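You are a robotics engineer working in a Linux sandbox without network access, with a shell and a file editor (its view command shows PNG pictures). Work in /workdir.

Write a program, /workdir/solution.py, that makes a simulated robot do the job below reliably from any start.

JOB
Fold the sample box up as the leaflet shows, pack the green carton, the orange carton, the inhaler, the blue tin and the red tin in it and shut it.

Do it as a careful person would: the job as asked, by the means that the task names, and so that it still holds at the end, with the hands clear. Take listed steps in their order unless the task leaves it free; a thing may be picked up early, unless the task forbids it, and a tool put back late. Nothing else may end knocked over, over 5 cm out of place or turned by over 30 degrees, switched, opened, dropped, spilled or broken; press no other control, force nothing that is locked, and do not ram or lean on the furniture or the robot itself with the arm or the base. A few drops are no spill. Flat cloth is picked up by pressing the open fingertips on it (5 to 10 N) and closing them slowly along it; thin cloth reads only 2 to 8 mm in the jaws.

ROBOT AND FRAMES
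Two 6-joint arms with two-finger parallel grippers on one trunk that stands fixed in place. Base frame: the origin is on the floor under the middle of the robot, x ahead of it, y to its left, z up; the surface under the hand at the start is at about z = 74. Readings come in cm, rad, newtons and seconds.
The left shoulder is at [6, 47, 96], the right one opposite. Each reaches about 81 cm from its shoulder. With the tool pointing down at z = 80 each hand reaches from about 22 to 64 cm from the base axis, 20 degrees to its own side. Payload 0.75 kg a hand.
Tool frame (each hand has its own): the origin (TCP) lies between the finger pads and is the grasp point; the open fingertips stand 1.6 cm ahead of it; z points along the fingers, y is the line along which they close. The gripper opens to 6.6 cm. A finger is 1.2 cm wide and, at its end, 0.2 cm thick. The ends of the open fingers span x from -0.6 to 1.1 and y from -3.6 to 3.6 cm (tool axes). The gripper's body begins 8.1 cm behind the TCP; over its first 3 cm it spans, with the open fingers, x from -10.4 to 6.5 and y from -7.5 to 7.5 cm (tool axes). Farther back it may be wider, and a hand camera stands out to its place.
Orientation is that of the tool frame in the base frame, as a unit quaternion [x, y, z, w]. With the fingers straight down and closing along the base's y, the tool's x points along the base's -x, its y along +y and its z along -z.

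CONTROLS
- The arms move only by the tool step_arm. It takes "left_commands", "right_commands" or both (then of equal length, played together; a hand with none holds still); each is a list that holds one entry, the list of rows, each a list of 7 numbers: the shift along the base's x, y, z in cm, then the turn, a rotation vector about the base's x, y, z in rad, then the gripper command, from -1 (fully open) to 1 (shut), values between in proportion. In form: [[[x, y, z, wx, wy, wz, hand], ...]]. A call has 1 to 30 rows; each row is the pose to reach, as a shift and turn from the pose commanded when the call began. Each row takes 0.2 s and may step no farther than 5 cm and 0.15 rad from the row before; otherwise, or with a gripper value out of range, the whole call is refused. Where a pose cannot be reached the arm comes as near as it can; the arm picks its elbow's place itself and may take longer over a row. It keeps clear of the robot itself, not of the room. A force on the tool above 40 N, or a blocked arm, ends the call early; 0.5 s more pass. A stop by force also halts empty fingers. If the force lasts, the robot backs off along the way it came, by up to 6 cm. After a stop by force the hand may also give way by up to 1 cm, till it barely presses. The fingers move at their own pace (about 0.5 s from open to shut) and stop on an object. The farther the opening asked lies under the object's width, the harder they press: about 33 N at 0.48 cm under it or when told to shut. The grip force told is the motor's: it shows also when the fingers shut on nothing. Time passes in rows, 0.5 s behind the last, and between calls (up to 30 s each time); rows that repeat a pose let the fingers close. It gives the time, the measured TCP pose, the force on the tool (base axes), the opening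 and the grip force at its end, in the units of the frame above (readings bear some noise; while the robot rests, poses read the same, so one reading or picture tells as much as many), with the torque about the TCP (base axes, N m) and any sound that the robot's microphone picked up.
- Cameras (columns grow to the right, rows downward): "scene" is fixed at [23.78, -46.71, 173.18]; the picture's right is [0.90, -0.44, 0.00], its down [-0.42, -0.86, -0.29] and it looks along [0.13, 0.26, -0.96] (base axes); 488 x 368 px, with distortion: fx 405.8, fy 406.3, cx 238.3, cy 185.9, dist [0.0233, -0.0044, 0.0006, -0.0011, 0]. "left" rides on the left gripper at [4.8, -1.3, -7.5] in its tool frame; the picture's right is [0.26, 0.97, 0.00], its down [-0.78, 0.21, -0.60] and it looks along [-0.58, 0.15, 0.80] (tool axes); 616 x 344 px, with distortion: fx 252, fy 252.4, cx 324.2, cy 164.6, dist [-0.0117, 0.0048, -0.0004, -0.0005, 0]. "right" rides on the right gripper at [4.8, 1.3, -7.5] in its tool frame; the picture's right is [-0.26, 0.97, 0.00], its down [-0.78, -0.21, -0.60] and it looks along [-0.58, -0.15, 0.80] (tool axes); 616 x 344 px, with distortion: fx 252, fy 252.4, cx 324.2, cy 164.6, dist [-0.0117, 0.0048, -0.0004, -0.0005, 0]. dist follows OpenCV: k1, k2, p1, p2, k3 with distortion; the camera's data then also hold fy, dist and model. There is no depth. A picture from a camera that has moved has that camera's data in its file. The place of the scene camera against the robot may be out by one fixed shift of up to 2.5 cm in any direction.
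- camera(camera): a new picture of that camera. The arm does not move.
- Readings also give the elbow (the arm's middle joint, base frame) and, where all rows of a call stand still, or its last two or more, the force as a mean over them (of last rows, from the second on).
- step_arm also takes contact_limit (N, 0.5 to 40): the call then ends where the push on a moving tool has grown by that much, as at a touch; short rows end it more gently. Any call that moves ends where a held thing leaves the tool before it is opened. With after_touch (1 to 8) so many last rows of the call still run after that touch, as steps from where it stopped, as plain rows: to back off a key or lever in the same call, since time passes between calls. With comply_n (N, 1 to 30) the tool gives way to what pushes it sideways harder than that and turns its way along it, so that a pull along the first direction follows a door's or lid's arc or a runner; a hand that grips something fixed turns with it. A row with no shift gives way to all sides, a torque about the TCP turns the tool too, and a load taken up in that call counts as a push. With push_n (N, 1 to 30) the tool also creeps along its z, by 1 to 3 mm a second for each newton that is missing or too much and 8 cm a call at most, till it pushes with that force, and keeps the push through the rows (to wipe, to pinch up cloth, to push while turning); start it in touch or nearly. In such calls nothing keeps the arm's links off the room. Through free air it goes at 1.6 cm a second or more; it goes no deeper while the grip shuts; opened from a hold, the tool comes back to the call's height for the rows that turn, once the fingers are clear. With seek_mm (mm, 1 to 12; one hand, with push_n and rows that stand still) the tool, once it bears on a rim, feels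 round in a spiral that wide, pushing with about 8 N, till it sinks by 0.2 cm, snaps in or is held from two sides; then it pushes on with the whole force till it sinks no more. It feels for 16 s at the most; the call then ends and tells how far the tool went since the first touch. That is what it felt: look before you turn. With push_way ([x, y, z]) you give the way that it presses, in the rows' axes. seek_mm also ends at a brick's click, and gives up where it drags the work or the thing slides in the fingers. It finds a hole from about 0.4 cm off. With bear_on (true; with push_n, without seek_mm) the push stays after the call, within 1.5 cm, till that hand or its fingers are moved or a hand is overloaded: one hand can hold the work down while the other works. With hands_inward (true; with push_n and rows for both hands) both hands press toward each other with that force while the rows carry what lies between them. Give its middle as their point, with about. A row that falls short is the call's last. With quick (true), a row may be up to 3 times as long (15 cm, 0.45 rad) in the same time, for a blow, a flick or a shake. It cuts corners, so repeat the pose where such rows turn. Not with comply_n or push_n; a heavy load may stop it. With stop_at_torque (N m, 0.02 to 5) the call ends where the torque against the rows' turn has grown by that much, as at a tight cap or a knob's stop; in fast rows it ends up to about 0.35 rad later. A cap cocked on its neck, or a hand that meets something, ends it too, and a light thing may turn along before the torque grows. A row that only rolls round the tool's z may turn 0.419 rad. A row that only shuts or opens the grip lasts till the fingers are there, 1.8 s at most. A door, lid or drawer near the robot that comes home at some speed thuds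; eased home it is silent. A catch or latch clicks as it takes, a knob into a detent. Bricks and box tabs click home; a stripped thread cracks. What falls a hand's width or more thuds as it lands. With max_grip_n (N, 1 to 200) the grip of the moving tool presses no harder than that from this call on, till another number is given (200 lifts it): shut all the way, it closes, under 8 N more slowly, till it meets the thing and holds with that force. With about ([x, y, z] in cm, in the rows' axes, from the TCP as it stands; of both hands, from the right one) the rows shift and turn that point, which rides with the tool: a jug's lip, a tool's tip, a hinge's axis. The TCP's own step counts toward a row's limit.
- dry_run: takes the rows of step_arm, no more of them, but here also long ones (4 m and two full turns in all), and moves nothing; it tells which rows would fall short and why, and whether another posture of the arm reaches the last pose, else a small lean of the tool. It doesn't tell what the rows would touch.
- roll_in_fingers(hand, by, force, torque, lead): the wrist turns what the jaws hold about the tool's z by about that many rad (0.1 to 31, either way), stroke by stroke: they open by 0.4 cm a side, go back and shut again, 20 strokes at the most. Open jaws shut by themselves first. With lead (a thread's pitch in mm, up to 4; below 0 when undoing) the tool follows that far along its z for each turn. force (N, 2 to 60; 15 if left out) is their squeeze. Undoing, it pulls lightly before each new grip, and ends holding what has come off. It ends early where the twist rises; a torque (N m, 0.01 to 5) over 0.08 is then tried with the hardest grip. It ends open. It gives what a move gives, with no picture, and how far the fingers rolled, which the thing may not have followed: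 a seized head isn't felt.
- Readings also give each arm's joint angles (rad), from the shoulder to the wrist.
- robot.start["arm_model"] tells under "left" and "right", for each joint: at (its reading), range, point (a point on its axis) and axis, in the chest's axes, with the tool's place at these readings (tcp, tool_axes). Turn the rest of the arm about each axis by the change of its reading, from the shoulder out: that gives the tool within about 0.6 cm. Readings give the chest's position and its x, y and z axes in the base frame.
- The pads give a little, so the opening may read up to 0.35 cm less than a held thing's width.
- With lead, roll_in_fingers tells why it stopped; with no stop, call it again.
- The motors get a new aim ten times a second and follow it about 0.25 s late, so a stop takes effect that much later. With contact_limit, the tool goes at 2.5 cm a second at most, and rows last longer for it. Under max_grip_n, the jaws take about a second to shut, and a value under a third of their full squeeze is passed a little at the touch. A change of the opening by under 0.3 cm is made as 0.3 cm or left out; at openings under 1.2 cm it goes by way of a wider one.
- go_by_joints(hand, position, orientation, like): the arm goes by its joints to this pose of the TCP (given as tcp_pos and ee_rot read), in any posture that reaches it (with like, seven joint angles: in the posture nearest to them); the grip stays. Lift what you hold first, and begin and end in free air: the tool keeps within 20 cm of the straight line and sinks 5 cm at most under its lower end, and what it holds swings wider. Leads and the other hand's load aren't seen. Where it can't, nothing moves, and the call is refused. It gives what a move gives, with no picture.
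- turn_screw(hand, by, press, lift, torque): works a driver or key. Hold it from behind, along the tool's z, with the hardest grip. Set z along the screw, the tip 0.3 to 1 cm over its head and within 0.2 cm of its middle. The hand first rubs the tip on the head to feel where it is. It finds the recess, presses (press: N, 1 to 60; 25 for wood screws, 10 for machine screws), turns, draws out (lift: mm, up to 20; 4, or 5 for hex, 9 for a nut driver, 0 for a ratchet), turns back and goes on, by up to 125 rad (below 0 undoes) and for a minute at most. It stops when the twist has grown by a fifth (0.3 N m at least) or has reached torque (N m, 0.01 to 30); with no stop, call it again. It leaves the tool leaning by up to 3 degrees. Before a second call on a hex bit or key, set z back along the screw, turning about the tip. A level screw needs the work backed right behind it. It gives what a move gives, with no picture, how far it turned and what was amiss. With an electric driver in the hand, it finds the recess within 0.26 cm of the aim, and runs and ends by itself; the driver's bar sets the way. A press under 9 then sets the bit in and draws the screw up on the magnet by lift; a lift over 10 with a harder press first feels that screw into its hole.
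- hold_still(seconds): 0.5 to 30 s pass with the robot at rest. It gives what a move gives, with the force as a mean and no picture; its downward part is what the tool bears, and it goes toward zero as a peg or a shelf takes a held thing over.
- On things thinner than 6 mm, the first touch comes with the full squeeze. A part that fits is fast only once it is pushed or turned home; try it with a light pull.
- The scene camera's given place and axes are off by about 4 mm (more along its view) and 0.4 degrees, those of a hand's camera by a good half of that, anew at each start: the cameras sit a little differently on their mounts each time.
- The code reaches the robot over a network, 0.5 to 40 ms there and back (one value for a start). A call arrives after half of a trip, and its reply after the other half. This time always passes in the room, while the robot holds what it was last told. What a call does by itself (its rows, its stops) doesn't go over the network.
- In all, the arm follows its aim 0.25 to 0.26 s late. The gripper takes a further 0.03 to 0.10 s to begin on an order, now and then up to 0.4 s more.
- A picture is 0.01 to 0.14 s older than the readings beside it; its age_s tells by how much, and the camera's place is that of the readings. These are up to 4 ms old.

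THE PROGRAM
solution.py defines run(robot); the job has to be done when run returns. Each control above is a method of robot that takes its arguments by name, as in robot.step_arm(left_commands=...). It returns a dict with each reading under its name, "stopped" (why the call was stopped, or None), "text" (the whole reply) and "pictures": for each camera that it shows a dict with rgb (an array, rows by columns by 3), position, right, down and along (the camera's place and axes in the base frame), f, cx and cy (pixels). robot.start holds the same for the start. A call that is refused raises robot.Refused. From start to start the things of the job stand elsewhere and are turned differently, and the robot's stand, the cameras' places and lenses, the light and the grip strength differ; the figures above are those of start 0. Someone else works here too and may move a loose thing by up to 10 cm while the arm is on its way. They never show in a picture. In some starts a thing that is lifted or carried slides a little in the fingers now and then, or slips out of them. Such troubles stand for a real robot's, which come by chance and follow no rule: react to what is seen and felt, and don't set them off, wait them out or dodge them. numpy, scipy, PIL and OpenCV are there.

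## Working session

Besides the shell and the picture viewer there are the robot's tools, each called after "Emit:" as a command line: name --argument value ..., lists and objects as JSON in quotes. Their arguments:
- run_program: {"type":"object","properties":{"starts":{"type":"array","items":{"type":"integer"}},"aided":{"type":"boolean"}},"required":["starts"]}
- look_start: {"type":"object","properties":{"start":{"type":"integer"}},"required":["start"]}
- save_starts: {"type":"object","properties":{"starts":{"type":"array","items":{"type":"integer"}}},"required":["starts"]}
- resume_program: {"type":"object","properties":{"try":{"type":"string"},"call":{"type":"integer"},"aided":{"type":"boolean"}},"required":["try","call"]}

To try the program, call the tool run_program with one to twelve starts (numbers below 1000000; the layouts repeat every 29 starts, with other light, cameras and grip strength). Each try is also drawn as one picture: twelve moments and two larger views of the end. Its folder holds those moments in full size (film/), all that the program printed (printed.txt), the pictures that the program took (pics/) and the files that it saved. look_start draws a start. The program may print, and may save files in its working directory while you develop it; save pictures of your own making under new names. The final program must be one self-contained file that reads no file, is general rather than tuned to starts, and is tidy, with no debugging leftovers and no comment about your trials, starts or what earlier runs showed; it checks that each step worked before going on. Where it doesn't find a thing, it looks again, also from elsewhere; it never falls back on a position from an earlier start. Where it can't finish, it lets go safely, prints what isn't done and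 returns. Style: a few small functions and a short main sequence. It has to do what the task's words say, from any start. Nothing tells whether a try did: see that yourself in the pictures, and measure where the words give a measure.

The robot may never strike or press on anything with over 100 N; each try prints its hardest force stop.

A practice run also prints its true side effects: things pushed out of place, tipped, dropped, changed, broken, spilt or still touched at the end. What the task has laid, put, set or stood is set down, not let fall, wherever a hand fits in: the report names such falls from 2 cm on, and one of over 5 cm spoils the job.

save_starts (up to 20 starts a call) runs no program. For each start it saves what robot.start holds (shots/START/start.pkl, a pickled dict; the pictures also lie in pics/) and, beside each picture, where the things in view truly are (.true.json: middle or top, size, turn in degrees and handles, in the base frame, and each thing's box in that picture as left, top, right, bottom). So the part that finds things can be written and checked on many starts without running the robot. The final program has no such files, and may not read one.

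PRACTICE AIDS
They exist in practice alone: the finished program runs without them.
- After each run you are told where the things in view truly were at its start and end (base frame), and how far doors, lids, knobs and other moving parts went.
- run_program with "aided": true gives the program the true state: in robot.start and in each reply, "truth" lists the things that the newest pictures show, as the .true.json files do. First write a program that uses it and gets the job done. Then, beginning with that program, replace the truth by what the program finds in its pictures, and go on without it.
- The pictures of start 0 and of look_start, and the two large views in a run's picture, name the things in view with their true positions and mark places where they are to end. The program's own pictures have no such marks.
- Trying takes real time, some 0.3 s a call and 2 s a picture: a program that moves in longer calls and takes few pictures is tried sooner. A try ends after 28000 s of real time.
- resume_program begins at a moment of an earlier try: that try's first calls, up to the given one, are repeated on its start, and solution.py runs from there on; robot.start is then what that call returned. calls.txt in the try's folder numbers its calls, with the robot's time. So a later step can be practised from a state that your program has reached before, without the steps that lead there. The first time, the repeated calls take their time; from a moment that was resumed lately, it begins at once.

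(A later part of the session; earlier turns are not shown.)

Emit:
run_program --starts '[1,2,4,6,7,8,9,10,12,13]' --aided true

```text
start 1: the program ran to its end; ended at 1285 s after 885 calls; force stops 2, the hardest at 41 N; side effects: none; picture: runs/082_start1/film.png
truly, at the start (base frame, cm): sample box middle [32.9, -17.8, 74.1], turned 158.0 degrees; green carton middle [50.1, 13.2, 75.8], turned -150.0 degrees; sample box inside top [32.8, -18.0, 74.3], turned 158.0 degrees; orange carton middle [46.8, 18.9, 75.8], turned -150.0 degrees; inhaler middle [43.0, 24.6, 75.8], turned -150.0 degrees; blue tin middle [43.3, 32.5, 75.8], turned -150.0 degrees; red tin middle [36.9, 28.9, 75.8], turned -150.0 degrees; sample box wall top middle [37.5, -6.3, 74.1], turned to -0.0 degrees (shut 90.0, open 0.0); sample box inner wall middle [38.5, -3.8, 74.1], turned to 0.0 degrees (shut 90.0, open 0.0); sample box front wall middle [36.4, -8.9, 74.1], turned to -0.0 degrees (shut 90.0, open 0.0); sample box right front ear middle [25.7, -4.5, 74.1], turned to -0.0 degrees (shut 90.0, open 0.0); sample box left front ear middle [47.3, -13.1, 74.1], turned to -0.0 degrees (shut 90.0, open 0.0); sample box right side middle [22.1, -13.6, 74.1], turned to 0.0 degrees (shut 90.0, open 0.0); sample box left side middle [43.7, -22.1, 74.1], turned to 0.0 degrees (shut 90.0, open 0.0); sample board middle [44.7, 22.5, 74.4], turned -150.0 degrees; sample box back wall middle [29.3, -26.8, 74.1], turned to -0.0 degrees (shut 90.0, open 0.0)
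truly, at the end (base frame, cm): sample box inside top [30.5, -6.8, 74.3], turned -172.0 degrees; sample box right lid wing middle [22.0, -8.3, 76.9], turned to 94.8 degrees (shut 90.0, open 0.0); sample box right side middle [21.4, -7.9, 76.6], turned to 89.7 degrees (shut 90.0, open 0.0); sample box lid middle [30.5, -7.3, 78.7], turned to 95.0 degrees (shut 90.0, open 0.0); sample box wall top middle [29.5, 0.2, 79.1], turned to 88.8 degrees (shut 90.0, open 0.0); sample box back wall middle [31.4, -13.8, 76.6], turned to 87.6 degrees (shut 90.0, open 0.0); sample box inner wall middle [29.6, -0.2, 76.7], turned to 90.8 degrees (shut 90.0, open 0.0); sample box lid flap middle [29.6, -0.6, 76.4], turned to 84.2 degrees (shut 90.0, open 0.0); sample box front wall middle [29.5, 0.5, 76.6], turned to 89.4 degrees (shut 90.0, open 0.0); sample box left side middle [39.5, -5.4, 76.6], turned to 89.7 degrees (shut 90.0, open 0.0); sample board middle [44.8, 22.5, 74.4], turned -150.0 degrees; sample box leaflet middle [61.0, -23.3, 87.3], turned -90.0 degrees
truly, parts that move: sample box wall top turns from 90 (shut) to 0 (open) degrees: -0 at the start, -0 to 154.6 on the way, 88.8 at the end; sample box inner wall turns from 90 (shut) to 0 (open) degrees: 0 at the start, 0 to 106.8 on the way, 90.8 at the end; sample box front wall turns from 90 (shut) to 0 (open) degrees: -0 at the start, -6.2 to 94 on the way, 89.4 at the end; sample box right front ear turns from 90 (shut) to 0 (open) degrees: -0 at the start, -20.2 to 128.7 on the way, 89.6 at the end; sample box left front ear turns from 90 (shut) to 0 (open) degrees: -0 at the start, -10.8 to 117.3 on the way, 89.6 at the end; sample box right side turns from 90 (shut) to 0 (open) degrees: 0 at the start,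 0 to 142.5 on the way, 89.7 at the end; sample box left side turns from 90 (shut) to 0 (open) degrees: 0 at the start, 0 to 139.7 on the way, 89.7 at the end; sample box back wall turns from 90 (shut) to 0 (open) degrees: -0 at the start, -7.8 to 90.5 on the way, 87.6 at the end

start 2: the program ran to its end; ended at 1343 s after 936 calls; force stops 6, the hardest at 51 N; side effects: ws box right side is still touched; picture: runs/082_start2/film.png
truly, at the start (base frame, cm): sample box middle [36.0, -31.3, 74.1], turned 177.0 degrees; green carton middle [44.7, -4.5, 75.8], turned -159.0 degrees; sample box inside top [36.0, -31.5, 74.3], turned 177.0 degrees; orange carton middle [42.4, 1.7, 75.8], turned -159.0 degrees; inhaler middle [39.6, 7.9, 75.8], turned -159.0 degrees; blue tin middle [41.1, 15.7, 75.8], turned -159.0 degrees; red tin middle [34.1, 13.1, 75.8], turned -159.0 degrees; sample board middle [40.9, 5.6, 74.4], turned -159.0 degrees; sample box inner wall middle [36.8, -16.2, 74.1], turned to 0.0 degrees (shut 90.0, open 0.0); sample box wall top middle [36.6, -18.9, 74.1], turned to -0.0 degrees (shut 90.0, open 0.0); sample box right front ear middle [24.9, -21.0, 74.1], turned to -0.0 degrees (shut 90.0, open 0.0); sample box front wall middle [36.5, -21.7, 74.1], turned to -0.0 degrees (shut 90.0, open 0.0); sample box right side middle [24.4, -30.8, 74.1], turned to 0.0 degrees (shut 90.0, open 0.0); sample box left front ear middle [48.1, -22.1, 74.1], turned to -0.0 degrees (shut 90.0, open 0.0); sample box left side middle [47.6, -31.9, 74.1], turned to 0.0 degrees (shut 90.0, open 0.0); sample box right back ear middle [24.0, -40.3, 74.1], turned to 0.0 degrees (shut 90.0, open 0.0)
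truly, at the end (base frame, cm): sample box middle [28.5, -13.7, 74.1], turned 171.0 degrees; green carton middle [43.5, -0.8, 75.8], turned -165.0 degrees; sample box inside top [28.5, -13.9, 74.3], turned 171.0 degrees; orange carton middle [41.7, 5.6, 75.8], turned -164.0 degrees; inhaler middle [39.5, 12.0, 75.8], turned -165.0 degrees; blue tin middle [41.6, 19.7, 75.8], turned -165.0 degrees; red tin middle [34.5, 17.7, 75.8], turned -164.0 degrees; sample board middle [40.6, 9.7, 74.4], turned -164.0 degrees; sample box lid flap middle [24.1, -40.7, 74.2], turned to 0.0 degrees (shut 90.0, open 0.0); sample box left lid wing middle [35.8, -34.2, 74.2], turned to 0.4 degrees (shut 90.0, open 0.0); sample box lid middle [25.5, -32.2, 74.1], turned to 0.0 degrees (shut 90.0, open 0.0); sample box left back ear middle [34.2, -22.6, 77.0], turned to 66.5 degrees (shut 90.0, open 0.0); sample box wall top middle [30.3, -2.7, 77.6], turned to 19.8 degrees (shut 90.0, open 0.0); sample box inner wall middle [30.0, -4.2, 79.6], turned to 74.0 degrees (shut 90.0, open 0.0); sample box back wall middle [26.9, -23.2, 74.1], turned to -0.0 degrees (shut 90.0, open 0.0); sample box right lid wing middle [15.0, -30.8, 74.2], turned to 0.3 degrees (shut 90.0, open 0.0)
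truly, parts that move: sample box inner wall turns from 90 (shut) to 0 (open) degrees: 0 at the start, 0 to 143 on the way, 74 at the end; sample box wall top turns from 90 (shut) to 0 (open) degrees: -0 at the start, -0 to 59.9 on the way, 19.8 at the end; sample box right front ear turns from 90 (shut) to 0 (open) degrees: -0 at the start, -23 to 125.8 on the way, 74.8 at the end; sample box front wall turns from 90 (shut) to 0 (open) degrees: -0 at the start, -0.9 to 90.8 on the way, 39.3 at the end; sample box right side turns from 90 (shut) to 0 (open) degrees: 0 at the start, 0 to 145.1 on the way, 80.3 at the end; sample box left front ear turns from 90 (shut) to 0 (open) degrees: -0 at the start, -32.2 to 118.5 on the way, 74 at the end; sample box left side turns from 90 (shut) to 0 (open) degrees: 0 at the start, 0 to 147.8 on the way, 79.6 at the end; sample box right back ear turns from 90 (shut) to 0 (open) degrees: 0 at the start, -23 to 117.5 on the way, 62 at the end

start 4: the program ran to its end; ended at 1220 s after 834 calls; force stops 4, the hardest at 50 N; side effects: none; picture: runs/082_start4/film.png
truly, at the start (base frame, cm): sample box middle [32.2, -12.4, 74.1], turned 150.0 degrees; green carton middle [45.9, 31.6, 75.8], turned -41.0 degrees; sample box inside top [32.1, -12.5, 74.3], turned 150.0 degrees; orange carton middle [41.6, 26.6, 75.8], turned -41.0 degrees; inhaler middle [37.5, 21.1, 75.8], turned -41.0 degrees; blue tin middle [29.9, 18.6, 75.8], turned -41.0 degrees; red tin middle [35.5, 13.8, 75.8], turned -41.0 degrees; sample board middle [38.8, 23.4, 74.4], turned -41.0 degrees; sample box right front ear middle [26.9, 1.8, 74.1], turned to -0.0 degrees (shut 90.0, open 0.0); sample box front wall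 middle [36.9, -4.0, 74.1], turned to -0.0 degrees (shut 90.0, open 0.0); sample box right side middle [22.1, -6.6, 74.1], turned to 0.0 degrees (shut 90.0, open 0.0); sample box wall top middle [38.3, -1.6, 74.1], turned to -0.0 degrees (shut 90.0, open 0.0); sample box inner wall middle [39.6, 0.8, 74.1], turned to -0.0 degrees (shut 90.0, open 0.0); sample box right back ear middle [17.4, -15.0, 74.1], turned to 0.0 degrees (shut 90.0, open 0.0); sample box back wall middle [27.4, -20.7, 74.1], turned to -0.0 degrees (shut 90.0, open 0.0); sample box left front ear middle [47.1, -9.6, 74.1], turned to -0.0 degrees (shut 90.0, open 0.0)
truly, at the end (base frame, cm): sample box middle [30.9, -10.8, 74.1], turned 180.0 degrees; sample box inside top [30.9, -10.9, 74.3], turned 180.0 degrees; sample box right lid wing middle [22.4, -11.2, 77.0], turned to 94.0 degrees (shut 90.0, open 0.0); sample box lid middle [30.9, -11.5, 78.8], turned to 94.3 degrees (shut 90.0, open 0.0); sample box right side middle [21.8, -10.7, 76.6], turned to 89.6 degrees (shut 90.0, open 0.0); sample box wall top middle [31.0, -3.9, 79.1], turned to 85.0 degrees (shut 90.0, open 0.0); sample box lid flap middle [31.0, -4.8, 76.6], turned to 85.4 degrees (shut 90.0, open 0.0); sample box inner wall middle [31.0, -4.3, 76.7], turned to 94.1 degrees (shut 90.0, open 0.0); sample box back wall middle [30.9, -18.0, 76.6], turned to 87.5 degrees (shut 90.0, open 0.0); sample box front wall middle [31.0, -3.6, 76.6], turned to 89.4 degrees (shut 90.0, open 0.0); sample board middle [38.8, 23.4, 74.4], turned -40.0 degrees; sample box left side middle [40.1, -10.8, 76.6], turned to 89.6 degrees (shut 90.0, open 0.0)
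truly, parts that move: sample box right front ear turns from 90 (shut) to 0 (open) degrees: -0 at the start, -22.6 to 127.5 on the way, 89.6 at the end; sample box front wall turns from 90 (shut) to 0 (open) degrees: -0 at the start, -6.4 to 94.7 on the way, 89.4 at the end; sample box right side turns from 90 (shut) to 0 (open) degrees: 0 at the start, 0 to 145.4 on the way, 89.6 at the end; sample box wall top turns from 90 (shut) to 0 (open) degrees: -0 at the start, -0 to 147.8 on the way, 85 at the end; sample box inner wall turns from 90 (shut) to 0 (open) degrees: -0 at the start, -0.1 to 107.4 on the way, 94.1 at the end; sample box right back ear turns from 90 (shut) to 0 (open) degrees: 0 at the start, -22.6 to 156.8 on the way, 89.4 at the end; sample box back wall turns from 90 (shut) to 0 (open) degrees: -0 at the start, -7.5 to 90.5 on the way, 87.5 at the end; sample box left front ear turns from 90 (shut) to 0 (open) degrees: -0 at the start, -28.9 to 117.6 on the way, 89.6 at the end

start 6: the program ran to its end; ended at 1263 s after 878 calls; force stops 4, the hardest at 41 N; side effects: none; picture: runs/082_start6/film.png
truly, at the start (base frame, cm): sample box middle [27.6, -22.7, 74.1], turned 174.0 degrees; green carton middle [55.3, 18.7, 75.8], turned -41.0 degrees; sample box inside top [27.6, -22.9, 74.3], turned 174.0 degrees; orange carton middle [51.0, 13.8, 75.8], turned -41.0 degrees; inhaler middle [46.8, 8.3, 75.8], turned -41.0 degrees; blue tin middle [39.2, 6.0, 75.8], turned -41.0 degrees; red tin middle [44.8, 1.1, 75.8], turned -41.0 degrees; sample board middle [48.2, 10.6, 74.4], turned -41.0 degrees; sample box front wall middle [28.6, -13.1, 74.1], turned to -0.0 degrees (shut 90.0, open 0.0); sample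 box wall top middle [28.9, -10.3, 74.1], turned to -0.0 degrees (shut 90.0, open 0.0); sample box inner wall middle [29.2, -7.6, 74.1], turned to -0.0 degrees (shut 90.0, open 0.0); sample box left front ear middle [40.1, -14.2, 74.1], turned to -0.0 degrees (shut 90.0, open 0.0); sample box left side middle [39.2, -23.9, 74.1], turned to 0.0 degrees (shut 90.0, open 0.0); sample box right front ear middle [17.1, -11.8, 74.1], turned to -0.0 degrees (shut 90.0, open 0.0); sample box right side middle [16.1, -21.5, 74.1], turned to -0.0 degrees (shut 90.0, open 0.0); sample box back wall middle [26.6, -32.3, 74.1], turned to -0.0 degrees (shut 90.0, open 0.0)
truly, at the end (base frame, cm): sample box right lid wing middle [21.4, -10.7, 77.1], turned to 88.6 degrees (shut 90.0, open 0.0); sample box lid middle [30.1, -10.8, 78.9], turned to 93.7 degrees (shut 90.0, open 0.0); sample box right side middle [20.9, -10.2, 76.6], turned to 89.4 degrees (shut 90.0, open 0.0); sample box wall top middle [30.0, -3.2, 79.1], turned to 85.3 degrees (shut 90.0, open 0.0); sample box lid flap middle [30.0, -4.1, 76.8], turned to 85.8 degrees (shut 90.0, open 0.0); sample box back wall middle [30.2, -17.3, 76.6], turned to 87.5 degrees (shut 90.0, open 0.0); sample box inner wall middle [30.0, -3.6, 76.7], turned to 94.1 degrees (shut 90.0, open 0.0); sample box front wall middle [30.0, -2.9, 76.6], turned to 89.4 degrees (shut 90.0, open 0.0); sample box left side middle [39.3, -9.9, 76.6], turned to 89.4 degrees (shut 90.0, open 0.0); sample board middle [48.2, 10.6, 74.4], turned -41.0 degrees
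truly, parts that move: sample box front wall turns from 90 (shut) to 0 (open) degrees: -0 at the start, -7.4 to 93.9 on the way, 89.4 at the end; sample box wall top turns from 90 (shut) to 0 (open) degrees: -0 at the start, -0 to 141.4 on the way, 85.3 at the end; sample box inner wall turns from 90 (shut) to 0 (open) degrees: -0 at the start, -0 to 108.6 on the way, 94.1 at the end; sample box left front ear turns from 90 (shut) to 0 (open) degrees: -0 at the start, -24.3 to 116.1 on the way, 89.6 at the end; sample box left side turns from 90 (shut) to 0 (open) degrees: 0 at the start, 0 to 145.1 on the way, 89.4 at the end; sample box right front ear turns from 90 (shut) to 0 (open) degrees: -0 at the start, -13.1 to 124 on the way, 89.6 at the end; sample box right side turns from 90 (shut) to 0 (open) degrees: -0 at the start, -0 to 139.9 on the way, 89.4 at the end; sample box back wall turns from 90 (shut) to 0 (open) degrees: -0 at the start, -4.6 to 90.5 on the way, 87.5 at the end

start 7: the program ran to its end; ended at 1186 s after 826 calls; force stops 2, the hardest at 43 N; side effects: none; picture: runs/082_start7/film.png
truly, at the start (base frame, cm): sample box middle [27.1, -23.6, 74.1], turned 156.0 degrees; green carton middle [52.4, 7.9, 75.8], turned -123.0 degrees; sample box inside top [27.0, -23.8, 74.3], turned 156.0 degrees; orange carton middle [46.8, 11.4, 75.8], turned -123.0 degrees; inhaler middle [40.8, 14.7, 75.8], turned -123.0 degrees; blue tin middle [37.3, 21.9, 75.8], turned -123.0 degrees; red tin middle [33.4, 15.6, 75.8], turned -123.0 degrees; sample box front wall middle [31.0, -14.8, 74.1], turned to -0.0 degrees (shut 90.0, open 0.0); sample box wall top middle [32.2, -12.3, 74.1], turned to -0.0 degrees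 (shut 90.0, open 0.0); sample box inner wall middle [33.3, -9.8, 74.1], turned to 0.0 degrees (shut 90.0, open 0.0); sample box left front ear middle [41.7, -19.5, 74.1], turned to -0.0 degrees (shut 90.0, open 0.0); sample box right front ear middle [20.5, -10.0, 74.1], turned to -0.0 degrees (shut 90.0, open 0.0); sample box left side middle [37.7, -28.4, 74.1], turned to 0.0 degrees (shut 90.0, open 0.0); sample box right side middle [16.5, -18.9, 74.1], turned to 0.0 degrees (shut 90.0, open 0.0); sample box back wall middle [23.2, -32.4, 74.1], turned to -0.0 degrees (shut 90.0, open 0.0); sample board middle [43.3, 13.7, 74.4], turned -123.0 degrees
truly, at the end (base frame, cm): sample box right lid wing middle [22.1, -10.4, 77.0], turned to 92.4 degrees (shut 90.0, open 0.0); sample box lid middle [30.7, -10.7, 78.9], turned to 94.0 degrees (shut 90.0, open 0.0); sample box right side middle [21.6, -9.9, 76.6], turned to 89.5 degrees (shut 90.0, open 0.0); sample box wall top middle [30.8, -3.1, 79.1], turned to 84.1 degrees (shut 90.0, open 0.0); sample box lid flap middle [30.7, -4.0, 76.7], turned to 85.7 degrees (shut 90.0, open 0.0); sample box inner wall middle [30.7, -3.5, 76.7], turned to 95.0 degrees (shut 90.0, open 0.0); sample box back wall middle [30.7, -17.3, 76.6], turned to 87.5 degrees (shut 90.0, open 0.0); sample box front wall middle [30.8, -2.8, 76.6], turned to 89.4 degrees (shut 90.0, open 0.0); sample box left side middle [39.9, -10.0, 76.6], turned to 89.5 degrees (shut 90.0, open 0.0); sample board middle [43.3, 13.7, 74.4], turned -123.0 degrees
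truly, parts that move: sample box front wall turns from 90 (shut) to 0 (open) degrees: -0 at the start, -4.7 to 92.5 on the way, 89.4 at the end; sample box wall top turns from 90 (shut) to 0 (open) degrees: -0 at the start, -0.1 to 140 on the way, 84.1 at the end; sample box inner wall turns from 90 (shut) to 0 (open) degrees: 0 at the start, 0 to 109.2 on the way, 95 at the end; sample box left front ear turns from 90 (shut) to 0 (open) degrees: -0 at the start, -24.4 to 120 on the way, 89.6 at the end; sample box right front ear turns from 90 (shut) to 0 (open) degrees: -0 at the start, -6.9 to 128.7 on the way, 89.6 at the end; sample box left side turns from 90 (shut) to 0 (open) degrees: 0 at the start, 0 to 145.1 on the way, 89.5 at the end; sample box right side turns from 90 (shut) to 0 (open) degrees: 0 at the start, 0 to 140.1 on the way, 89.5 at the end; sample box back wall turns from 90 (shut) to 0 (open) degrees: -0 at the start, -1.2 to 90.5 on the way, 87.5 at the end

start 8: the program ran to its end; ended at 1164 s after 788 calls; force stops 2, the hardest at 43 N; side effects: none; picture: runs/082_start8/film.png
truly, at the start (base frame, cm): sample box middle [32.9, -15.7, 74.1], turned 162.0 degrees; green carton middle [49.6, 5.9, 75.8], turned -151.0 degrees; sample box inside top [32.9, -15.9, 74.3], turned 162.0 degrees; orange carton middle [46.4, 11.7, 75.8], turned -151.0 degrees; inhaler middle [42.7, 17.4, 75.8], turned -151.0 degrees; blue tin middle [42.9, 25.3, 75.8], turned -151.0 degrees; red tin middle [36.5, 21.7, 75.8], turned -151.0 degrees; sample box front wall middle [36.0, -6.6, 74.1], turned to -0.0 degrees (shut 90.0, open 0.0); sample box wall top middle [36.9, -4.0, 74.1], turned to 0.0 degrees (shut 90.0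, open 0.0); sample box inner wall middle [37.8, -1.4, 74.1], turned to 0.0 degrees (shut 90.0, open 0.0); sample box right front ear middle [25.0, -2.8, 74.1], turned to -0.0 degrees (shut 90.0, open 0.0); sample box right side middle [21.9, -12.0, 74.1], turned to 0.0 degrees (shut 90.0, open 0.0); sample box left front ear middle [47.0, -10.2, 74.1], turned to -0.0 degrees (shut 90.0, open 0.0); sample board middle [44.3, 15.3, 74.4], turned -151.0 degrees; sample box left side middle [44.0, -19.4, 74.1], turned to 0.0 degrees (shut 90.0, open 0.0); sample box back wall middle [29.9, -24.9, 74.1], turned to -0.0 degrees (shut 90.0, open 0.0)
truly, at the end (base frame, cm): sample box middle [30.7, -11.4, 74.1], turned 178.0 degrees; sample box right lid wing middle [22.2, -11.6, 77.0], turned to 95.4 degrees (shut 90.0, open 0.0); sample box lid middle [30.7, -12.1, 78.9], turned to 94.0 degrees (shut 90.0, open 0.0); sample box right side middle [21.5, -11.2, 76.6], turned to 89.5 degrees (shut 90.0, open 0.0); sample box wall top middle [30.9, -4.6, 79.1], turned to 84.4 degrees (shut 90.0, open 0.0); sample box right back ear middle [24.1, -18.1, 76.6], turned to 89.7 degrees (shut 90.0, open 0.0); sample box lid flap middle [30.9, -5.4, 76.7], turned to 85.4 degrees (shut 90.0, open 0.0); sample box inner wall middle [30.9, -5.0, 76.7], turned to 95.1 degrees (shut 90.0, open 0.0); sample box back wall middle [30.5, -18.7, 76.6], turned to 87.6 degrees (shut 90.0, open 0.0); sample box front wall middle [30.9, -4.3, 76.6], turned to 89.5 degrees (shut 90.0, open 0.0); sample box left side middle [39.9, -11.7, 76.6], turned to 89.5 degrees (shut 90.0, open 0.0); sample board middle [44.3, 15.3, 74.4], turned -151.0 degrees; sample box leaflet middle [61.5, -27.3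, 87.3], turned -83.0 degrees
truly, parts that move: sample box front wall turns from 90 (shut) to 0 (open) degrees: -0 at the start, -7.8 to 93.3 on the way, 89.5 at the end; sample box wall top turns from 90 (shut) to 0 (open) degrees: 0 at the start, 0 to 150.6 on the way, 84.4 at the end; sample box inner wall turns from 90 (shut) to 0 (open) degrees: 0 at the start, -0.1 to 108.6 on the way, 95.1 at the end; sample box right front ear turns from 90 (shut) to 0 (open) degrees: -0 at the start, -19 to 128.7 on the way, 89.6 at the end; sample box right side turns from 90 (shut) to 0 (open) degrees: 0 at the start, 0 to 142.1 on the way, 89.5 at the end; sample box left front ear turns from 90 (shut) to 0 (open) degrees: -0 at the start, -37.9 to 116.9 on the way, 89.6 at the end; sample box left side turns from 90 (shut) to 0 (open) degrees: 0 at the start, 0 to 149.9 on the way, 89.5 at the end; sample box back wall turns from 90 (shut) to 0 (open) degrees: -0 at the start, -2.1 to 90.5 on the way, 87.6 at the end

start 9: the program ran to its end; ended at 1197 s after 792 calls; force stops 1, the hardest at 44 N; side effects: none; picture: runs/082_start9/film.png
truly, at the start (base frame, cm): sample box middle [29.8, -22.2, 74.1], turned 166.0 degrees; green carton middle [43.6, 4.2, 75.8], turned -169.0 degrees; sample box inside top [29.8, -22.3, 74.3], turned 166.0 degrees; orange carton middle [42.3, 10.7, 75.8], turned -169.0 degrees; inhaler middle [40.6, 17.3, 75.8], turned -169.0 degrees; blue tin middle [43.4, 24.8, 75.8], turned -169.0 degrees; red tin middle [36.1, 23.4, 75.8], turned -169.0 degrees; sample board middle [41.5, 14.8, 74.4], turned -169.0 degrees; sample box left front ear middle [43.5, -15.6, 74.1], turned to -0.0 degrees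 (shut 90.0, open 0.0); sample box front wall middle [32.2, -12.8, 74.1], turned to -0.0 degrees (shut 90.0, open 0.0); sample box wall top middle [32.9, -10.1, 74.1], turned to -0.0 degrees (shut 90.0, open 0.0); sample box left side middle [41.1, -25.1, 74.1], turned to 0.0 degrees (shut 90.0, open 0.0); sample box inner wall middle [33.6, -7.5, 74.1], turned to -0.0 degrees (shut 90.0, open 0.0); sample box left back ear middle [38.7, -34.3, 74.1], turned to 0.0 degrees (shut 90.0, open 0.0); sample box back wall middle [27.4, -31.5, 74.1], turned to -0.0 degrees (shut 90.0, open 0.0); sample box right front ear middle [21.0, -9.8, 74.1], turned to -0.0 degrees (shut 90.0, open 0.0)
truly, at the end (base frame, cm): sample box inside top [30.1, -11.3, 74.3], turned -179.0 degrees; sample box right lid wing middle [21.5, -11.7, 76.9], turned to 91.8 degrees (shut 90.0, open 0.0); sample box right side middle [20.9, -11.2, 76.6], turned to 89.7 degrees (shut 90.0, open 0.0); sample box lid middle [30.1, -11.8, 78.7], turned to 95.2 degrees (shut 90.0, open 0.0); sample box wall top middle [30.0, -4.3, 79.1], turned to 83.0 degrees (shut 90.0, open 0.0); sample box inner wall middle [30.0, -4.6, 76.7], turned to 96.4 degrees (shut 90.0, open 0.0); sample box lid flap middle [30.0, -5.1, 76.4], turned to 84.2 degrees (shut 90.0, open 0.0); sample box back wall middle [30.2, -18.4, 76.6], turned to 87.6 degrees (shut 90.0, open 0.0); sample box front wall middle [30.0, -3.9, 76.6], turned to 89.5 degrees (shut 90.0, open 0.0); sample box left side middle [39.3, -11.0, 76.6], turned to 89.7 degrees (shut 90.0, open 0.0); sample board middle [41.6, 14.8, 74.4], turned -169.0 degrees
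truly, parts that move: sample box left front ear turns from 90 (shut) to 0 (open) degrees: -0 at the start, -22.8 to 116.4 on the way, 89.6 at the end; sample box front wall turns from 90 (shut) to 0 (open) degrees: -0 at the start, -7.2 to 92.2 on the way, 89.5 at the end; sample box wall top turns from 90 (shut) to 0 (open) degrees: -0 at the start, -0.1 to 145.1 on the way, 83 at the end; sample box left side turns from 90 (shut) to 0 (open) degrees: 0 at the start, 0 to 143.6 on the way, 89.7 at the end; sample box inner wall turns from 90 (shut) to 0 (open) degrees: -0 at the start, -0.1 to 108.7 on the way, 96.4 at the end; sample box left back ear turns from 90 (shut) to 0 (open) degrees: 0 at the start, -22.7 to 151.6 on the way, 89.4 at the end; sample box back wall turns from 90 (shut) to 0 (open) degrees: -0 at the start, -6.7 to 90.5 on the way, 87.6 at the end; sample box right front ear turns from 90 (shut) to 0 (open) degrees: -0 at the start, -16.5 to 125.6 on the way, 89.6 at the end

start 10: the program ran to its end; ended at 1218 s after 823 calls; force stops 1, the hardest at 40 N; side effects: none; picture: runs/082_start10/film.png
truly, at the start (base frame, cm): sample box middle [36.2, -8.1, 74.1], turned -165.0 degrees; green carton middle [54.3, 15.2, 75.8], turned -129.0 degrees; sample box inside top [36.3, -8.2, 74.3], turned -165.0 degrees; orange carton middle [49.2, 19.4, 75.8], turned -129.0 degrees; inhaler middle [43.7, 23.4, 75.8], turned -129.0 degrees; blue tin middle [41.1, 30.9, 75.8], turned -129.0 degrees; red tin middle [36.4, 25.2, 75.8], turned -129.0 degrees; sample box right front ear middle [22.5, -1.6, 74.1], turned to -0.0 degrees (shut 90.0, open 0.0); sample box front wall middle [33.8, 1.3, 74.1], turned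 to -0.0 degrees (shut 90.0, open 0.0); sample box wall top middle [33.1, 4.0, 74.1], turned to -0.0 degrees (shut 90.0, open 0.0); sample box right side middle [25.0, -11.0, 74.1], turned to 0.0 degrees (shut 90.0, open 0.0); sample box inner wall middle [32.4, 6.6, 74.1], turned to 0.0 degrees (shut 90.0, open 0.0); sample box left front ear middle [45.0, 4.3, 74.1], turned to -0.0 degrees (shut 90.0, open 0.0); sample board middle [46.0, 22.1, 74.4], turned -129.0 degrees; sample box right back ear middle [27.4, -20.3, 74.1], turned to 0.0 degrees (shut 90.0, open 0.0); sample box back wall middle [38.7, -17.4, 74.1], turned to -0.0 degrees (shut 90.0, open 0.0)
truly, at the end (base frame, cm): sample box right lid wing middle [21.7, -11.9, 77.0], turned to 92.9 degrees (shut 90.0, open 0.0); sample box lid middle [30.3, -12.2, 78.9], turned to 93.8 degrees (shut 90.0, open 0.0); sample box right side middle [21.1, -11.4, 76.6], turned to 89.5 degrees (shut 90.0, open 0.0); sample box wall top middle [30.3, -4.6, 79.1], turned to 84.8 degrees (shut 90.0, open 0.0); sample box lid flap middle [30.3, -5.4, 76.7], turned to 85.6 degrees (shut 90.0, open 0.0); sample box inner wall middle [30.3, -5.0, 76.7], turned to 94.6 degrees (shut 90.0, open 0.0); sample box back wall middle [30.3, -18.7, 76.6], turned to 87.5 degrees (shut 90.0, open 0.0); sample box front wall middle [30.3, -4.3, 76.6], turned to 89.5 degrees (shut 90.0, open 0.0); sample box left side middle [39.5, -11.5, 76.6], turned to 89.5 degrees (shut 90.0, open 0.0); sample board middle [46.0, 22.1, 74.4], turned -129.0 degrees
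truly, parts that move: sample box right front ear turns from 90 (shut) to 0 (open) degrees: -0 at the start, -14.1 to 125.6 on the way, 89.6 at the end; sample box front wall turns from 90 (shut) to 0 (open) degrees: -0 at the start, -6.5 to 92.6 on the way, 89.5 at the end; sample box wall top turns from 90 (shut) to 0 (open) degrees: -0 at the start, -0 to 151.4 on the way, 84.8 at the end; sample box right side turns from 90 (shut) to 0 (open) degrees: 0 at the start, 0 to 140.2 on the way, 89.5 at the end; sample box inner wall turns from 90 (shut) to 0 (open) degrees: 0 at the start, 0 to 108.5 on the way, 94.6 at the end; sample box left front ear turns from 90 (shut) to 0 (open) degrees: -0 at the start, -27.9 to 119.5 on the way, 89.6 at the end; sample box right back ear turns from 90 (shut) to 0 (open) degrees: 0 at the start, -14 to 160.1 on the way, 89.4 at the end; sample box back wall turns from 90 (shut) to 0 (open) degrees: -0 at the start, -7.5 to 90.5 on the way, 87.5 at the end

start 12: the program ran to its end; ended at 1296 s after 917 calls; force stops 2, the hardest at 42 N; side effects: none; picture: runs/082_start12/film.png
truly, at the start (base frame, cm): sample box middle [33.2, -6.6, 74.1], turned 165.0 degrees; green carton middle [46.0, 37.3, 75.8], turned -13.0 degrees; sample box inside top [33.2, -6.8, 74.3], turned 165.0 degrees; orange carton middle [44.5, 30.9, 75.8], turned -13.0 degrees; inhaler middle [43.5, 24.2, 75.8], turned -13.0 degrees; blue tin middle [37.9, 18.4, 75.8], turned -13.0 degrees; red tin middle [45.1, 16.8, 75.8], turned -13.0 degrees; sample box front wall middle [35.7, 2.7, 74.1], turned to -0.0 degrees (shut 90.0, open 0.0); sample box wall top middle [36.4, 5.4, 74.1], turned to -0.0 degrees (shut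 90.0, open 0.0); sample box left side middle [44.5, -9.5, 74.1], turned to 0.0 degrees (shut 90.0, open 0.0); sample box inner wall middle [37.0, 8.1, 74.1], turned to 0.0 degrees (shut 90.0, open 0.0); sample box right side middle [22.0, -3.7, 74.1], turned to 0.0 degrees (shut 90.0, open 0.0); sample box left front ear middle [46.9, -0.1, 74.1], turned to -0.0 degrees (shut 90.0, open 0.0); sample box back wall middle [30.8, -15.9, 74.1], turned to -0.0 degrees (shut 90.0, open 0.0); sample box right front ear middle [24.5, 5.7, 74.1], turned to -0.0 degrees (shut 90.0, open 0.0); sample box left back ear middle [42.1, -18.8, 74.1], turned to 0.0 degrees (shut 90.0, open 0.0)
truly, at the end (base frame, cm): sample box middle [30.0, -11.5, 74.1], turned 179.0 degrees; green carton middle [34.7, -9.7, 75.2], turned -90.0 degrees; blue tin middle [33.5, 11.8, 74.9], turned -4.0 degrees; red tin middle [45.0, 14.6, 75.8], turned 23.0 degrees; sample box lid flap middle [29.7, -27.1, 91.3], turned to 48.5 degrees (shut 90.0, open 0.0); sample box wall top middle [30.1, -4.7, 79.1], turned to 81.5 degrees (shut 90.0, open 0.0); sample box front wall middle [30.1, -4.4, 76.6], turned to 89.5 degrees (shut 90.0, open 0.0); sample box inner wall middle [30.1, -5.1, 76.7], turned to 97.6 degrees (shut 90.0, open 0.0); sample board middle [43.6, 26.8, 74.4], turned -13.0 degrees; sample box lid middle [29.8, -25.1, 83.5], turned to 23.8 degrees (shut 90.0, open 0.0); sample box left lid wing middle [38.5, -23.8, 84.5], turned to 90.9 degrees (shut 90.0, open 0.0); sample box left side middle [39.2, -11.7, 76.6], turned to 88.8 degrees (shut 90.0, open 0.0); sample box right side middle [20.8, -11.4, 76.6], turned to 88.8 degrees (shut 90.0, open 0.0); sample box left back ear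 middle [36.3, -18.7, 76.7], turned to 85.0 degrees (shut 90.0, open 0.0); sample box back wall middle [29.8, -20.5, 75.8], turned to 41.5 degrees (shut 90.0, open 0.0); sample box leaflet middle [61.6, -21.8, 87.3], turned -96.0 degrees
truly, parts that move: sample box front wall turns from 90 (shut) to 0 (open) degrees: -0 at the start, -7.7 to 94 on the way, 89.5 at the end; sample box wall top turns from 90 (shut) to 0 (open) degrees: -0 at the start, -0 to 152 on the way, 81.5 at the end; sample box left side turns from 90 (shut) to 0 (open) degrees: 0 at the start, 0 to 146 on the way, 88.8 at the end; sample box inner wall turns from 90 (shut) to 0 (open) degrees: 0 at the start, 0 to 109 on the way, 97.6 at the end; sample box right side turns from 90 (shut) to 0 (open) degrees: 0 at the start, 0 to 142.9 on the way, 88.8 at the end; sample box left front ear turns from 90 (shut) to 0 (open) degrees: -0 at the start, -27 to 118.4 on the way, 89.6 at the end; sample box back wall turns from 90 (shut) to 0 (open) degrees: -0 at the start, -6.4 to 88.6 on the way, 41.5 at the end; sample box right front ear turns from 90 (shut) to 0 (open) degrees: -0 at the start, -18 to 131 on the way, 89.6 at the end

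start 13: the program ran to its end; ended at 319 s after 200 calls; force stops 1, the hardest at 40 N; side effects: ws box is still touched; picture: runs/082_start13/film.png
truly, at the start (base frame, cm): sample box middle [32.0, -14.3, 74.1], turned -158.0 degrees; green carton middle [32.5, 17.4, 75.8], turned 128.0 degrees; sample box inside top [32.1, -14.5, 74.3], turned -158.0 degrees; orange carton middle [37.7, 21.5, 75.8], turned 128.0 degrees; inhaler middle [42.8, 26.1, 75.8], turned 128.0 degrees; blue tin middle [50.7, 27.0, 75.8], turned 128.0 degrees; red tin middle [46.1, 32.8, 75.8], turned 128.0 degrees; sample board middle [41.0, 24.1, 74.4], turned 128.0 degrees; sample box wall top middle [27.5, -2.8, 74.1], turned to -0.0 degrees (shut 90.0, open 0.0); sample box inner wall middle [26.5, -0.2, 74.1], turned to 0.0 degrees (shut 90.0, open 0.0); sample box front wall middle [28.5, -5.4, 74.1], turned to -0.0 degrees (shut 90.0, open 0.0); sample box left front ear middle [39.2, -1.0, 74.1], turned to -0.0 degrees (shut 90.0, open 0.0); sample box right front ear middle [17.7, -9.5, 74.1], turned to -0.0 degrees (shut 90.0, open 0.0); sample box left side middle [42.8, -10.1, 74.1], turned to 0.0 degrees (shut 90.0, open 0.0); sample box right side middle [21.2, -18.6, 74.1], turned to 0.0 degrees (shut 90.0, open 0.0); sample box back wall middle [35.6, -23.3, 74.1], turned to -0.0 degrees (shut 90.0, open 0.0)
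truly, at the end (base frame, cm): sample box middle [24.4, -60.4, 107.0], turned -6.0 degrees; green carton middle [32.5, 17.4, 75.8], turned 128.0 degrees; orange carton middle [37.7, 21.5, 75.8], turned 128.0 degrees; inhaler middle [42.8, 26.1, 75.8], turned 128.0 degrees; blue tin middle [50.7, 27.0, 75.8], turned 128.0 degrees; red tin middle [46.1, 32.8, 75.8], turned 128.0 degrees; sample box right side middle [31.4, -61.2, 98.4], turned to 41.0 degrees (shut 90.0, open 0.0); sample box right back ear middle [32.5, -51.7, 98.4], turned to 0.3 degrees (shut 90.0, open 0.0); sample box back wall middle [25.5, -50.8, 107.0], turned to -1.0 degrees (shut 90.0, open 0.0); sample box front wall middle [23.3, -70.0, 107.0], turned to 0.4 degrees (shut 90.0, open 0.0); sample box inner wall middle [22.7, -75.5, 107.0], turned to -0.0 degrees (shut 90.0, open 0.0); sample box right lid wing middle [31.7, -42.1, 97.8], turned to 0.1 degrees (shut 90.0, open 0.0); sample box lid middle [26.4, -41.8, 106.9], turned to -0.2 degrees (shut 90.0, open 0.0); sample box left lid wing middle [21.0, -40.9, 116.0], turned to 0.1 degrees (shut 90.0, open 0.0); sample box lid flap middle [27.2, -33.2, 106.8], turned to 0.0 degrees (shut 90.0, open 0.0); sample board middle [41.0, 24.1, 74.4], turned 128.0 degrees
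truly, parts that move: sample box wall top turns from 90 (shut) to 0 (open) degrees: -0 at the start, -0 to -0 on the way, 0 at the end; sample box inner wall turns from 90 (shut) to 0 (open) degrees: 0 at the start, 0 to 0 on the way, -0 at the end; sample box front wall turns from 90 (shut) to 0 (open) degrees: -0 at the start, -0 to 0.4 on the way, 0.4 at the end; sample box left front ear turns from 90 (shut) to 0 (open) degrees: -0 at the start, -26.1 to -0 on the way, -6.6 at the end; sample box right front ear turns from 90 (shut) to 0 (open) degrees: -0 at the start, -0 to 0.1 on the way, 0.1 at the end; sample box left side turns from 90 (shut) to 0 (open) degrees: 0 at the start, 0 to 145.7 on the way, 81.1 at the end; sample box right side turns from 90 (shut) to 0 (open) degrees: 0 at the start, 0 to 78.6 on the way, 41 at the end; sample box back wall turns from 90 (shut) to 0 (open) degrees: -0 at the start, -1 to 0.3 on the way, -1 at the end
```

```bash
cd /workdir && python dev/lg.py 082_start13 | cut -c1-200 | tail -30; echo; python dev/lg.py 082_start12 | cut -c1-200 | sed -n '/== pack/,$p'
```

```text
##### 082_start13
== find the things 0
== fold the walls 60 s+ FS=23 @30,-15,22 t88; s+ FS=45 t105; s+ FS=72 t122; B FS=82 FFE=-9 FBE=-9 t142; carry (41.0 -30.0 5.0)  @42,-30,5 t161; s+  t179; s+  t199; s+ NS=22 t217; s+ NS=29 t234; s+ NS=
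STOPPED the box cannot be made out 319 File "solution.py", line 879, in look

== pack the samples 1096
  1106.5 green carton (47.0 37.0 -15.0) in box (15.2 48.9 -13.7) off (1.0 -0.1 -2.0) z 75.8 tilt 0
  1110.3 green carton (47.0 37.0 -13.0) in box (15.2 48.9 -11.7) off (1.0 -0.1 0.0) z 75.8 tilt 0 take green carton (-20, 0, 0, -20, 1.2, 1.3, 0.6) opening 3.46 dz 0.85  t1135;
  1135.2 green carton (35.5 -9.6 -91.3) in box (4.5 2.0 -90.0) off (0.1 0.9 -1.3) z 75.2 tilt 0
  1135.2 orange carton (45.5 30.2 -14.0) in box (13.7 42.1 -12.7) off (1.1 -0.4 -1.0) z 75.8 tilt 0
  1139.8 orange carton (45.5 30.5 -14.0) in box (13.7 42.3 -12.7) off (1.1 -0.2 -1.0) z 75.8 tilt 0 take orange carton (-20, 0, 0, -20, 1.2, 2.0, 1.0) opening 3.07 dz 1.26  t1164;
  1164.1 orange carton (33.4 -9.8 86.7) in box (2.3 2.0 88.0) off (0.5 3.1 176.7) z 75.2 tilt 0
  1164.1 inhaler (41.0 16.0 -49.0) in box (9.4 28.0 -47.7) off (0.6 1.2 -9.0) z 75.8 tilt 0
  1167.8 inhaler (41.0 15.2 -40.0) in box (9.4 27.2 -38.7) off (1.1 0.6 0.0) z 75.8 tilt 0 take inhaler (10, 0, 0, 10, 1.4, 2.0, 2.8) opening 2.31 dz 0.66  t1191;  t1210;
  1210.3 blue tin (36.2 14.0 161.0) in box (5.0 26.4 162.2) off (0.9 1.4 -162.0) z 75.5 tilt 20
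  1216.1 blue tin (36.2 13.0 161.0) in box (5.0 25.4 162.2) off (1.5 0.6 -162.0) z 75.5 tilt 20 take blue tin (-30, 180, 0, -30, 1.0, 0.6, 1.6) opening 0.0 dz 2.16  t1228;
  1230.8 blue tin (34.5 11.8 161.0) in box (2.8 23.7 162.8) off (1.0 0.0 165.0) z 74.9 tilt 0
  1233.5 blue tin (34.8 11.5 161.0) in box (3.1 23.5 162.8) off (1.3 -0.2 165.0) z 74.9 tilt 0 take blue tin (-30, 180, 0, -30, 1.0, 0.9, 1.6) opening 0.0 dz 2.19  t1245;
  1248.4 blue tin (34.5 11.5 161.0) in box (3.1 23.3 162.2) off (1.0 -0.2 165.0) z 74.9 tilt 0
  1250.8 blue tin (34.2 11.5 161.0) in box (2.8 23.3 162.2) off (0.8 -0.2 165.0) z 74.9 tilt 0 take blue tin (-30, 180, 0, -30, 1.0, 1.0, 1.6) opening 0.0 dz 2.14  t1262;
  1265.7 blue tin (34.5 11.5 161.0) in box (3.2 23.3 162.0) off (1.0 -0.2 165.0) z 74.9 tilt 0
  1268.2 blue tin (34.5 11.5 161.0) in box (3.2 23.3 162.0) off (1.0 -0.2 165.0) z 74.9 tilt 0 take blue tin (-30, 180, 0, -30, 1.0, 1.0, 1.6) opening 0.0 dz 2.13  t1279;
  1282.6 blue tin (34.5 11.5 161.0) in box (3.1 23.4 162.1) off (1.0 -0.2 165.0) z 74.9 tilt 0
  1285.1 blue tin (34.5 11.5 161.0) in box (3.1 23.4 162.1) off (1.0 -0.2 165.0) z 74.9 tilt 0 take blue tin (-30, 180, 0, -30, 1.0, 1.0, 1.6) opening 0.0 dz 2.08  t1296;
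STOPPED the blue tin is not in the box 1296 File "solution.py", line 25, in need
```

```bash
cd /workdir && python dev/lg.py 082_start2 | cut -c1-200 | tail -90
```

```text
##### 082_start2
== find the things 0
== fold the walls 62 s+ FS=14 @36,-32,-2 t90; s+ FS=30 t108; s+ FS=70 t128; B FS=84 FFE=-14 FBE=-14 t148; carry (44.0 -31.5 0.0)  @44,-31,-0 t162; s- NS=22 t181; s- NS=36 t198; s- NS=58 t216; s- NS=71
== lock the front wall 540 straighten fside front=39(-6) top=9(+65) inner=62(-61) FS=83 FFE=77(-10) t553; straighten nside top=9(+65) inner=62(-61) FFE=76(-9) NS=80 t564; carry (28.0 -13.5 0.0) front=
STOPPED the front wall is not locked 1343 File "solution.py", line 25, in need
```

```bash
cd /workdir && python dev/lg.py 082_start13 | fold -w 200; python dev/lg.py 082_start2 | fold -w 200 | head -40
```

```text
##### 082_start13
== find the things 0
== fold the walls 60 s+ FS=23 @30,-15,22 t88; s+ FS=45 t105; s+ FS=72 t122; B FS=82 FFE=-9 FBE=-9 t142; carry (41.0 -30.0 5.0)  @42,-30,5 t161; s+  t179; s+  t199; s+ NS=22 t217; s+ NS=29 t234; s+ NS=
38 t252; s+ !264.9[r force at 40 N stroke] FAILED in stroke a move was stopped
STOPPED the box cannot be made out 319 File "solution.py", line 879, in look

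##### 082_start2
== find the things 0
== fold the walls 62 s+ FS=14 @36,-32,-2 t90; s+ FS=30 t108; s+ FS=70 t128; B FS=84 FFE=-14 FBE=-14 t148; carry (44.0 -31.5 0.0)  @44,-31,-0 t162; s- NS=22 t181; s- NS=36 t198; s- NS=58 t216; s- NS=71
 t234; B !247.1[r force at 51 N bend_over] NS=79 NFE=-11 NBE=-11 t252; E ff FS=77 FFE=66 @43,-33,1 t277; straighten fside E fb FBE=70 t300; straighten fside E nb NS=74 NBE=66 t324; straighten nside NS
=80 t336; E nf NFE=71 t360; straighten nside  t373; s- top=5 t396; s- top=6(+11) inner=12(-15) t417; s- top=7(+17) inner=18(-20) @42,-36,2 t434; s- top=7(+23) inner=25(-24) t451; s- top=9(+56) inner=6
0(-60) t468; s- top=10(+69) inner=73(-75) t486; s- front=17 top=10(+69) inner=74(-74) FS=72 @41,-38,4 t506; s- front=28 top=10(+70) inner=74(-75) NS=71 t523; s- front=45(-8) top=9(+64) inner=62(-62) t
540;
== lock the front wall 540 straighten fside front=39(-6) top=9(+65) inner=62(-61) FS=83 FFE=77(-10) t553; straighten nside top=9(+65) inner=62(-61) FFE=76(-9) NS=80 t564; carry (28.0 -13.5 0.0) front=
46(-14) top=9(+67) inner=62(-60) FFE=80(-13) @29,-14,-0 t583; front=46(-17) top=9(+67) inner=62(-61) FFE=80(-12) t591; bear_on roll_over squeeze_home !715.5[l force at 40 N release] front=52 top=33(+4
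9) inner=74(+24) NS=79(+11) NFE=79(+11) share 0.71 again t735; top=33(+49) inner=74(+23) FFE=82(+8) NS=79(+10) NFE=79(+11) t741; bear_on roll_over squeeze_home !862.5[l force at 40 N release] top=34(+
48) inner=74(+23) FFE=82(+8) NS=85 share 0.72 again t884; top=34(+48) inner=74(+23) FFE=82(+8) t890; bear_on roll_over squeeze_home !1021.0[l force at 40 N release] top=34(+48) inner=74(+23) FFE=82(+8
) NFE=81(+9) @29,-13,-9 share 0.69 again t1040; top=34(+48) inner=74(+23) FFE=82(+8) NFE=81(+9) t1046; bear_on roll_over squeeze_home !1171.0[l force at 40 N release] top=34(+48) inner=74(+23) FFE=82(
+8) share 0.71 again t1190; top=34(+48) inner=74(+23) FFE=82(+8) t1196; bear_on roll_over squeeze_home !1325.6[l force at 40 N release] front=39 top=20(-10) inner=74(+11) FFE=74(+16) NS=80(+11) NFE=75
(+15) share 0.80 again t1343;
STOPPED the front wall is not locked 1343 File "solution.py", line 25, in need
```

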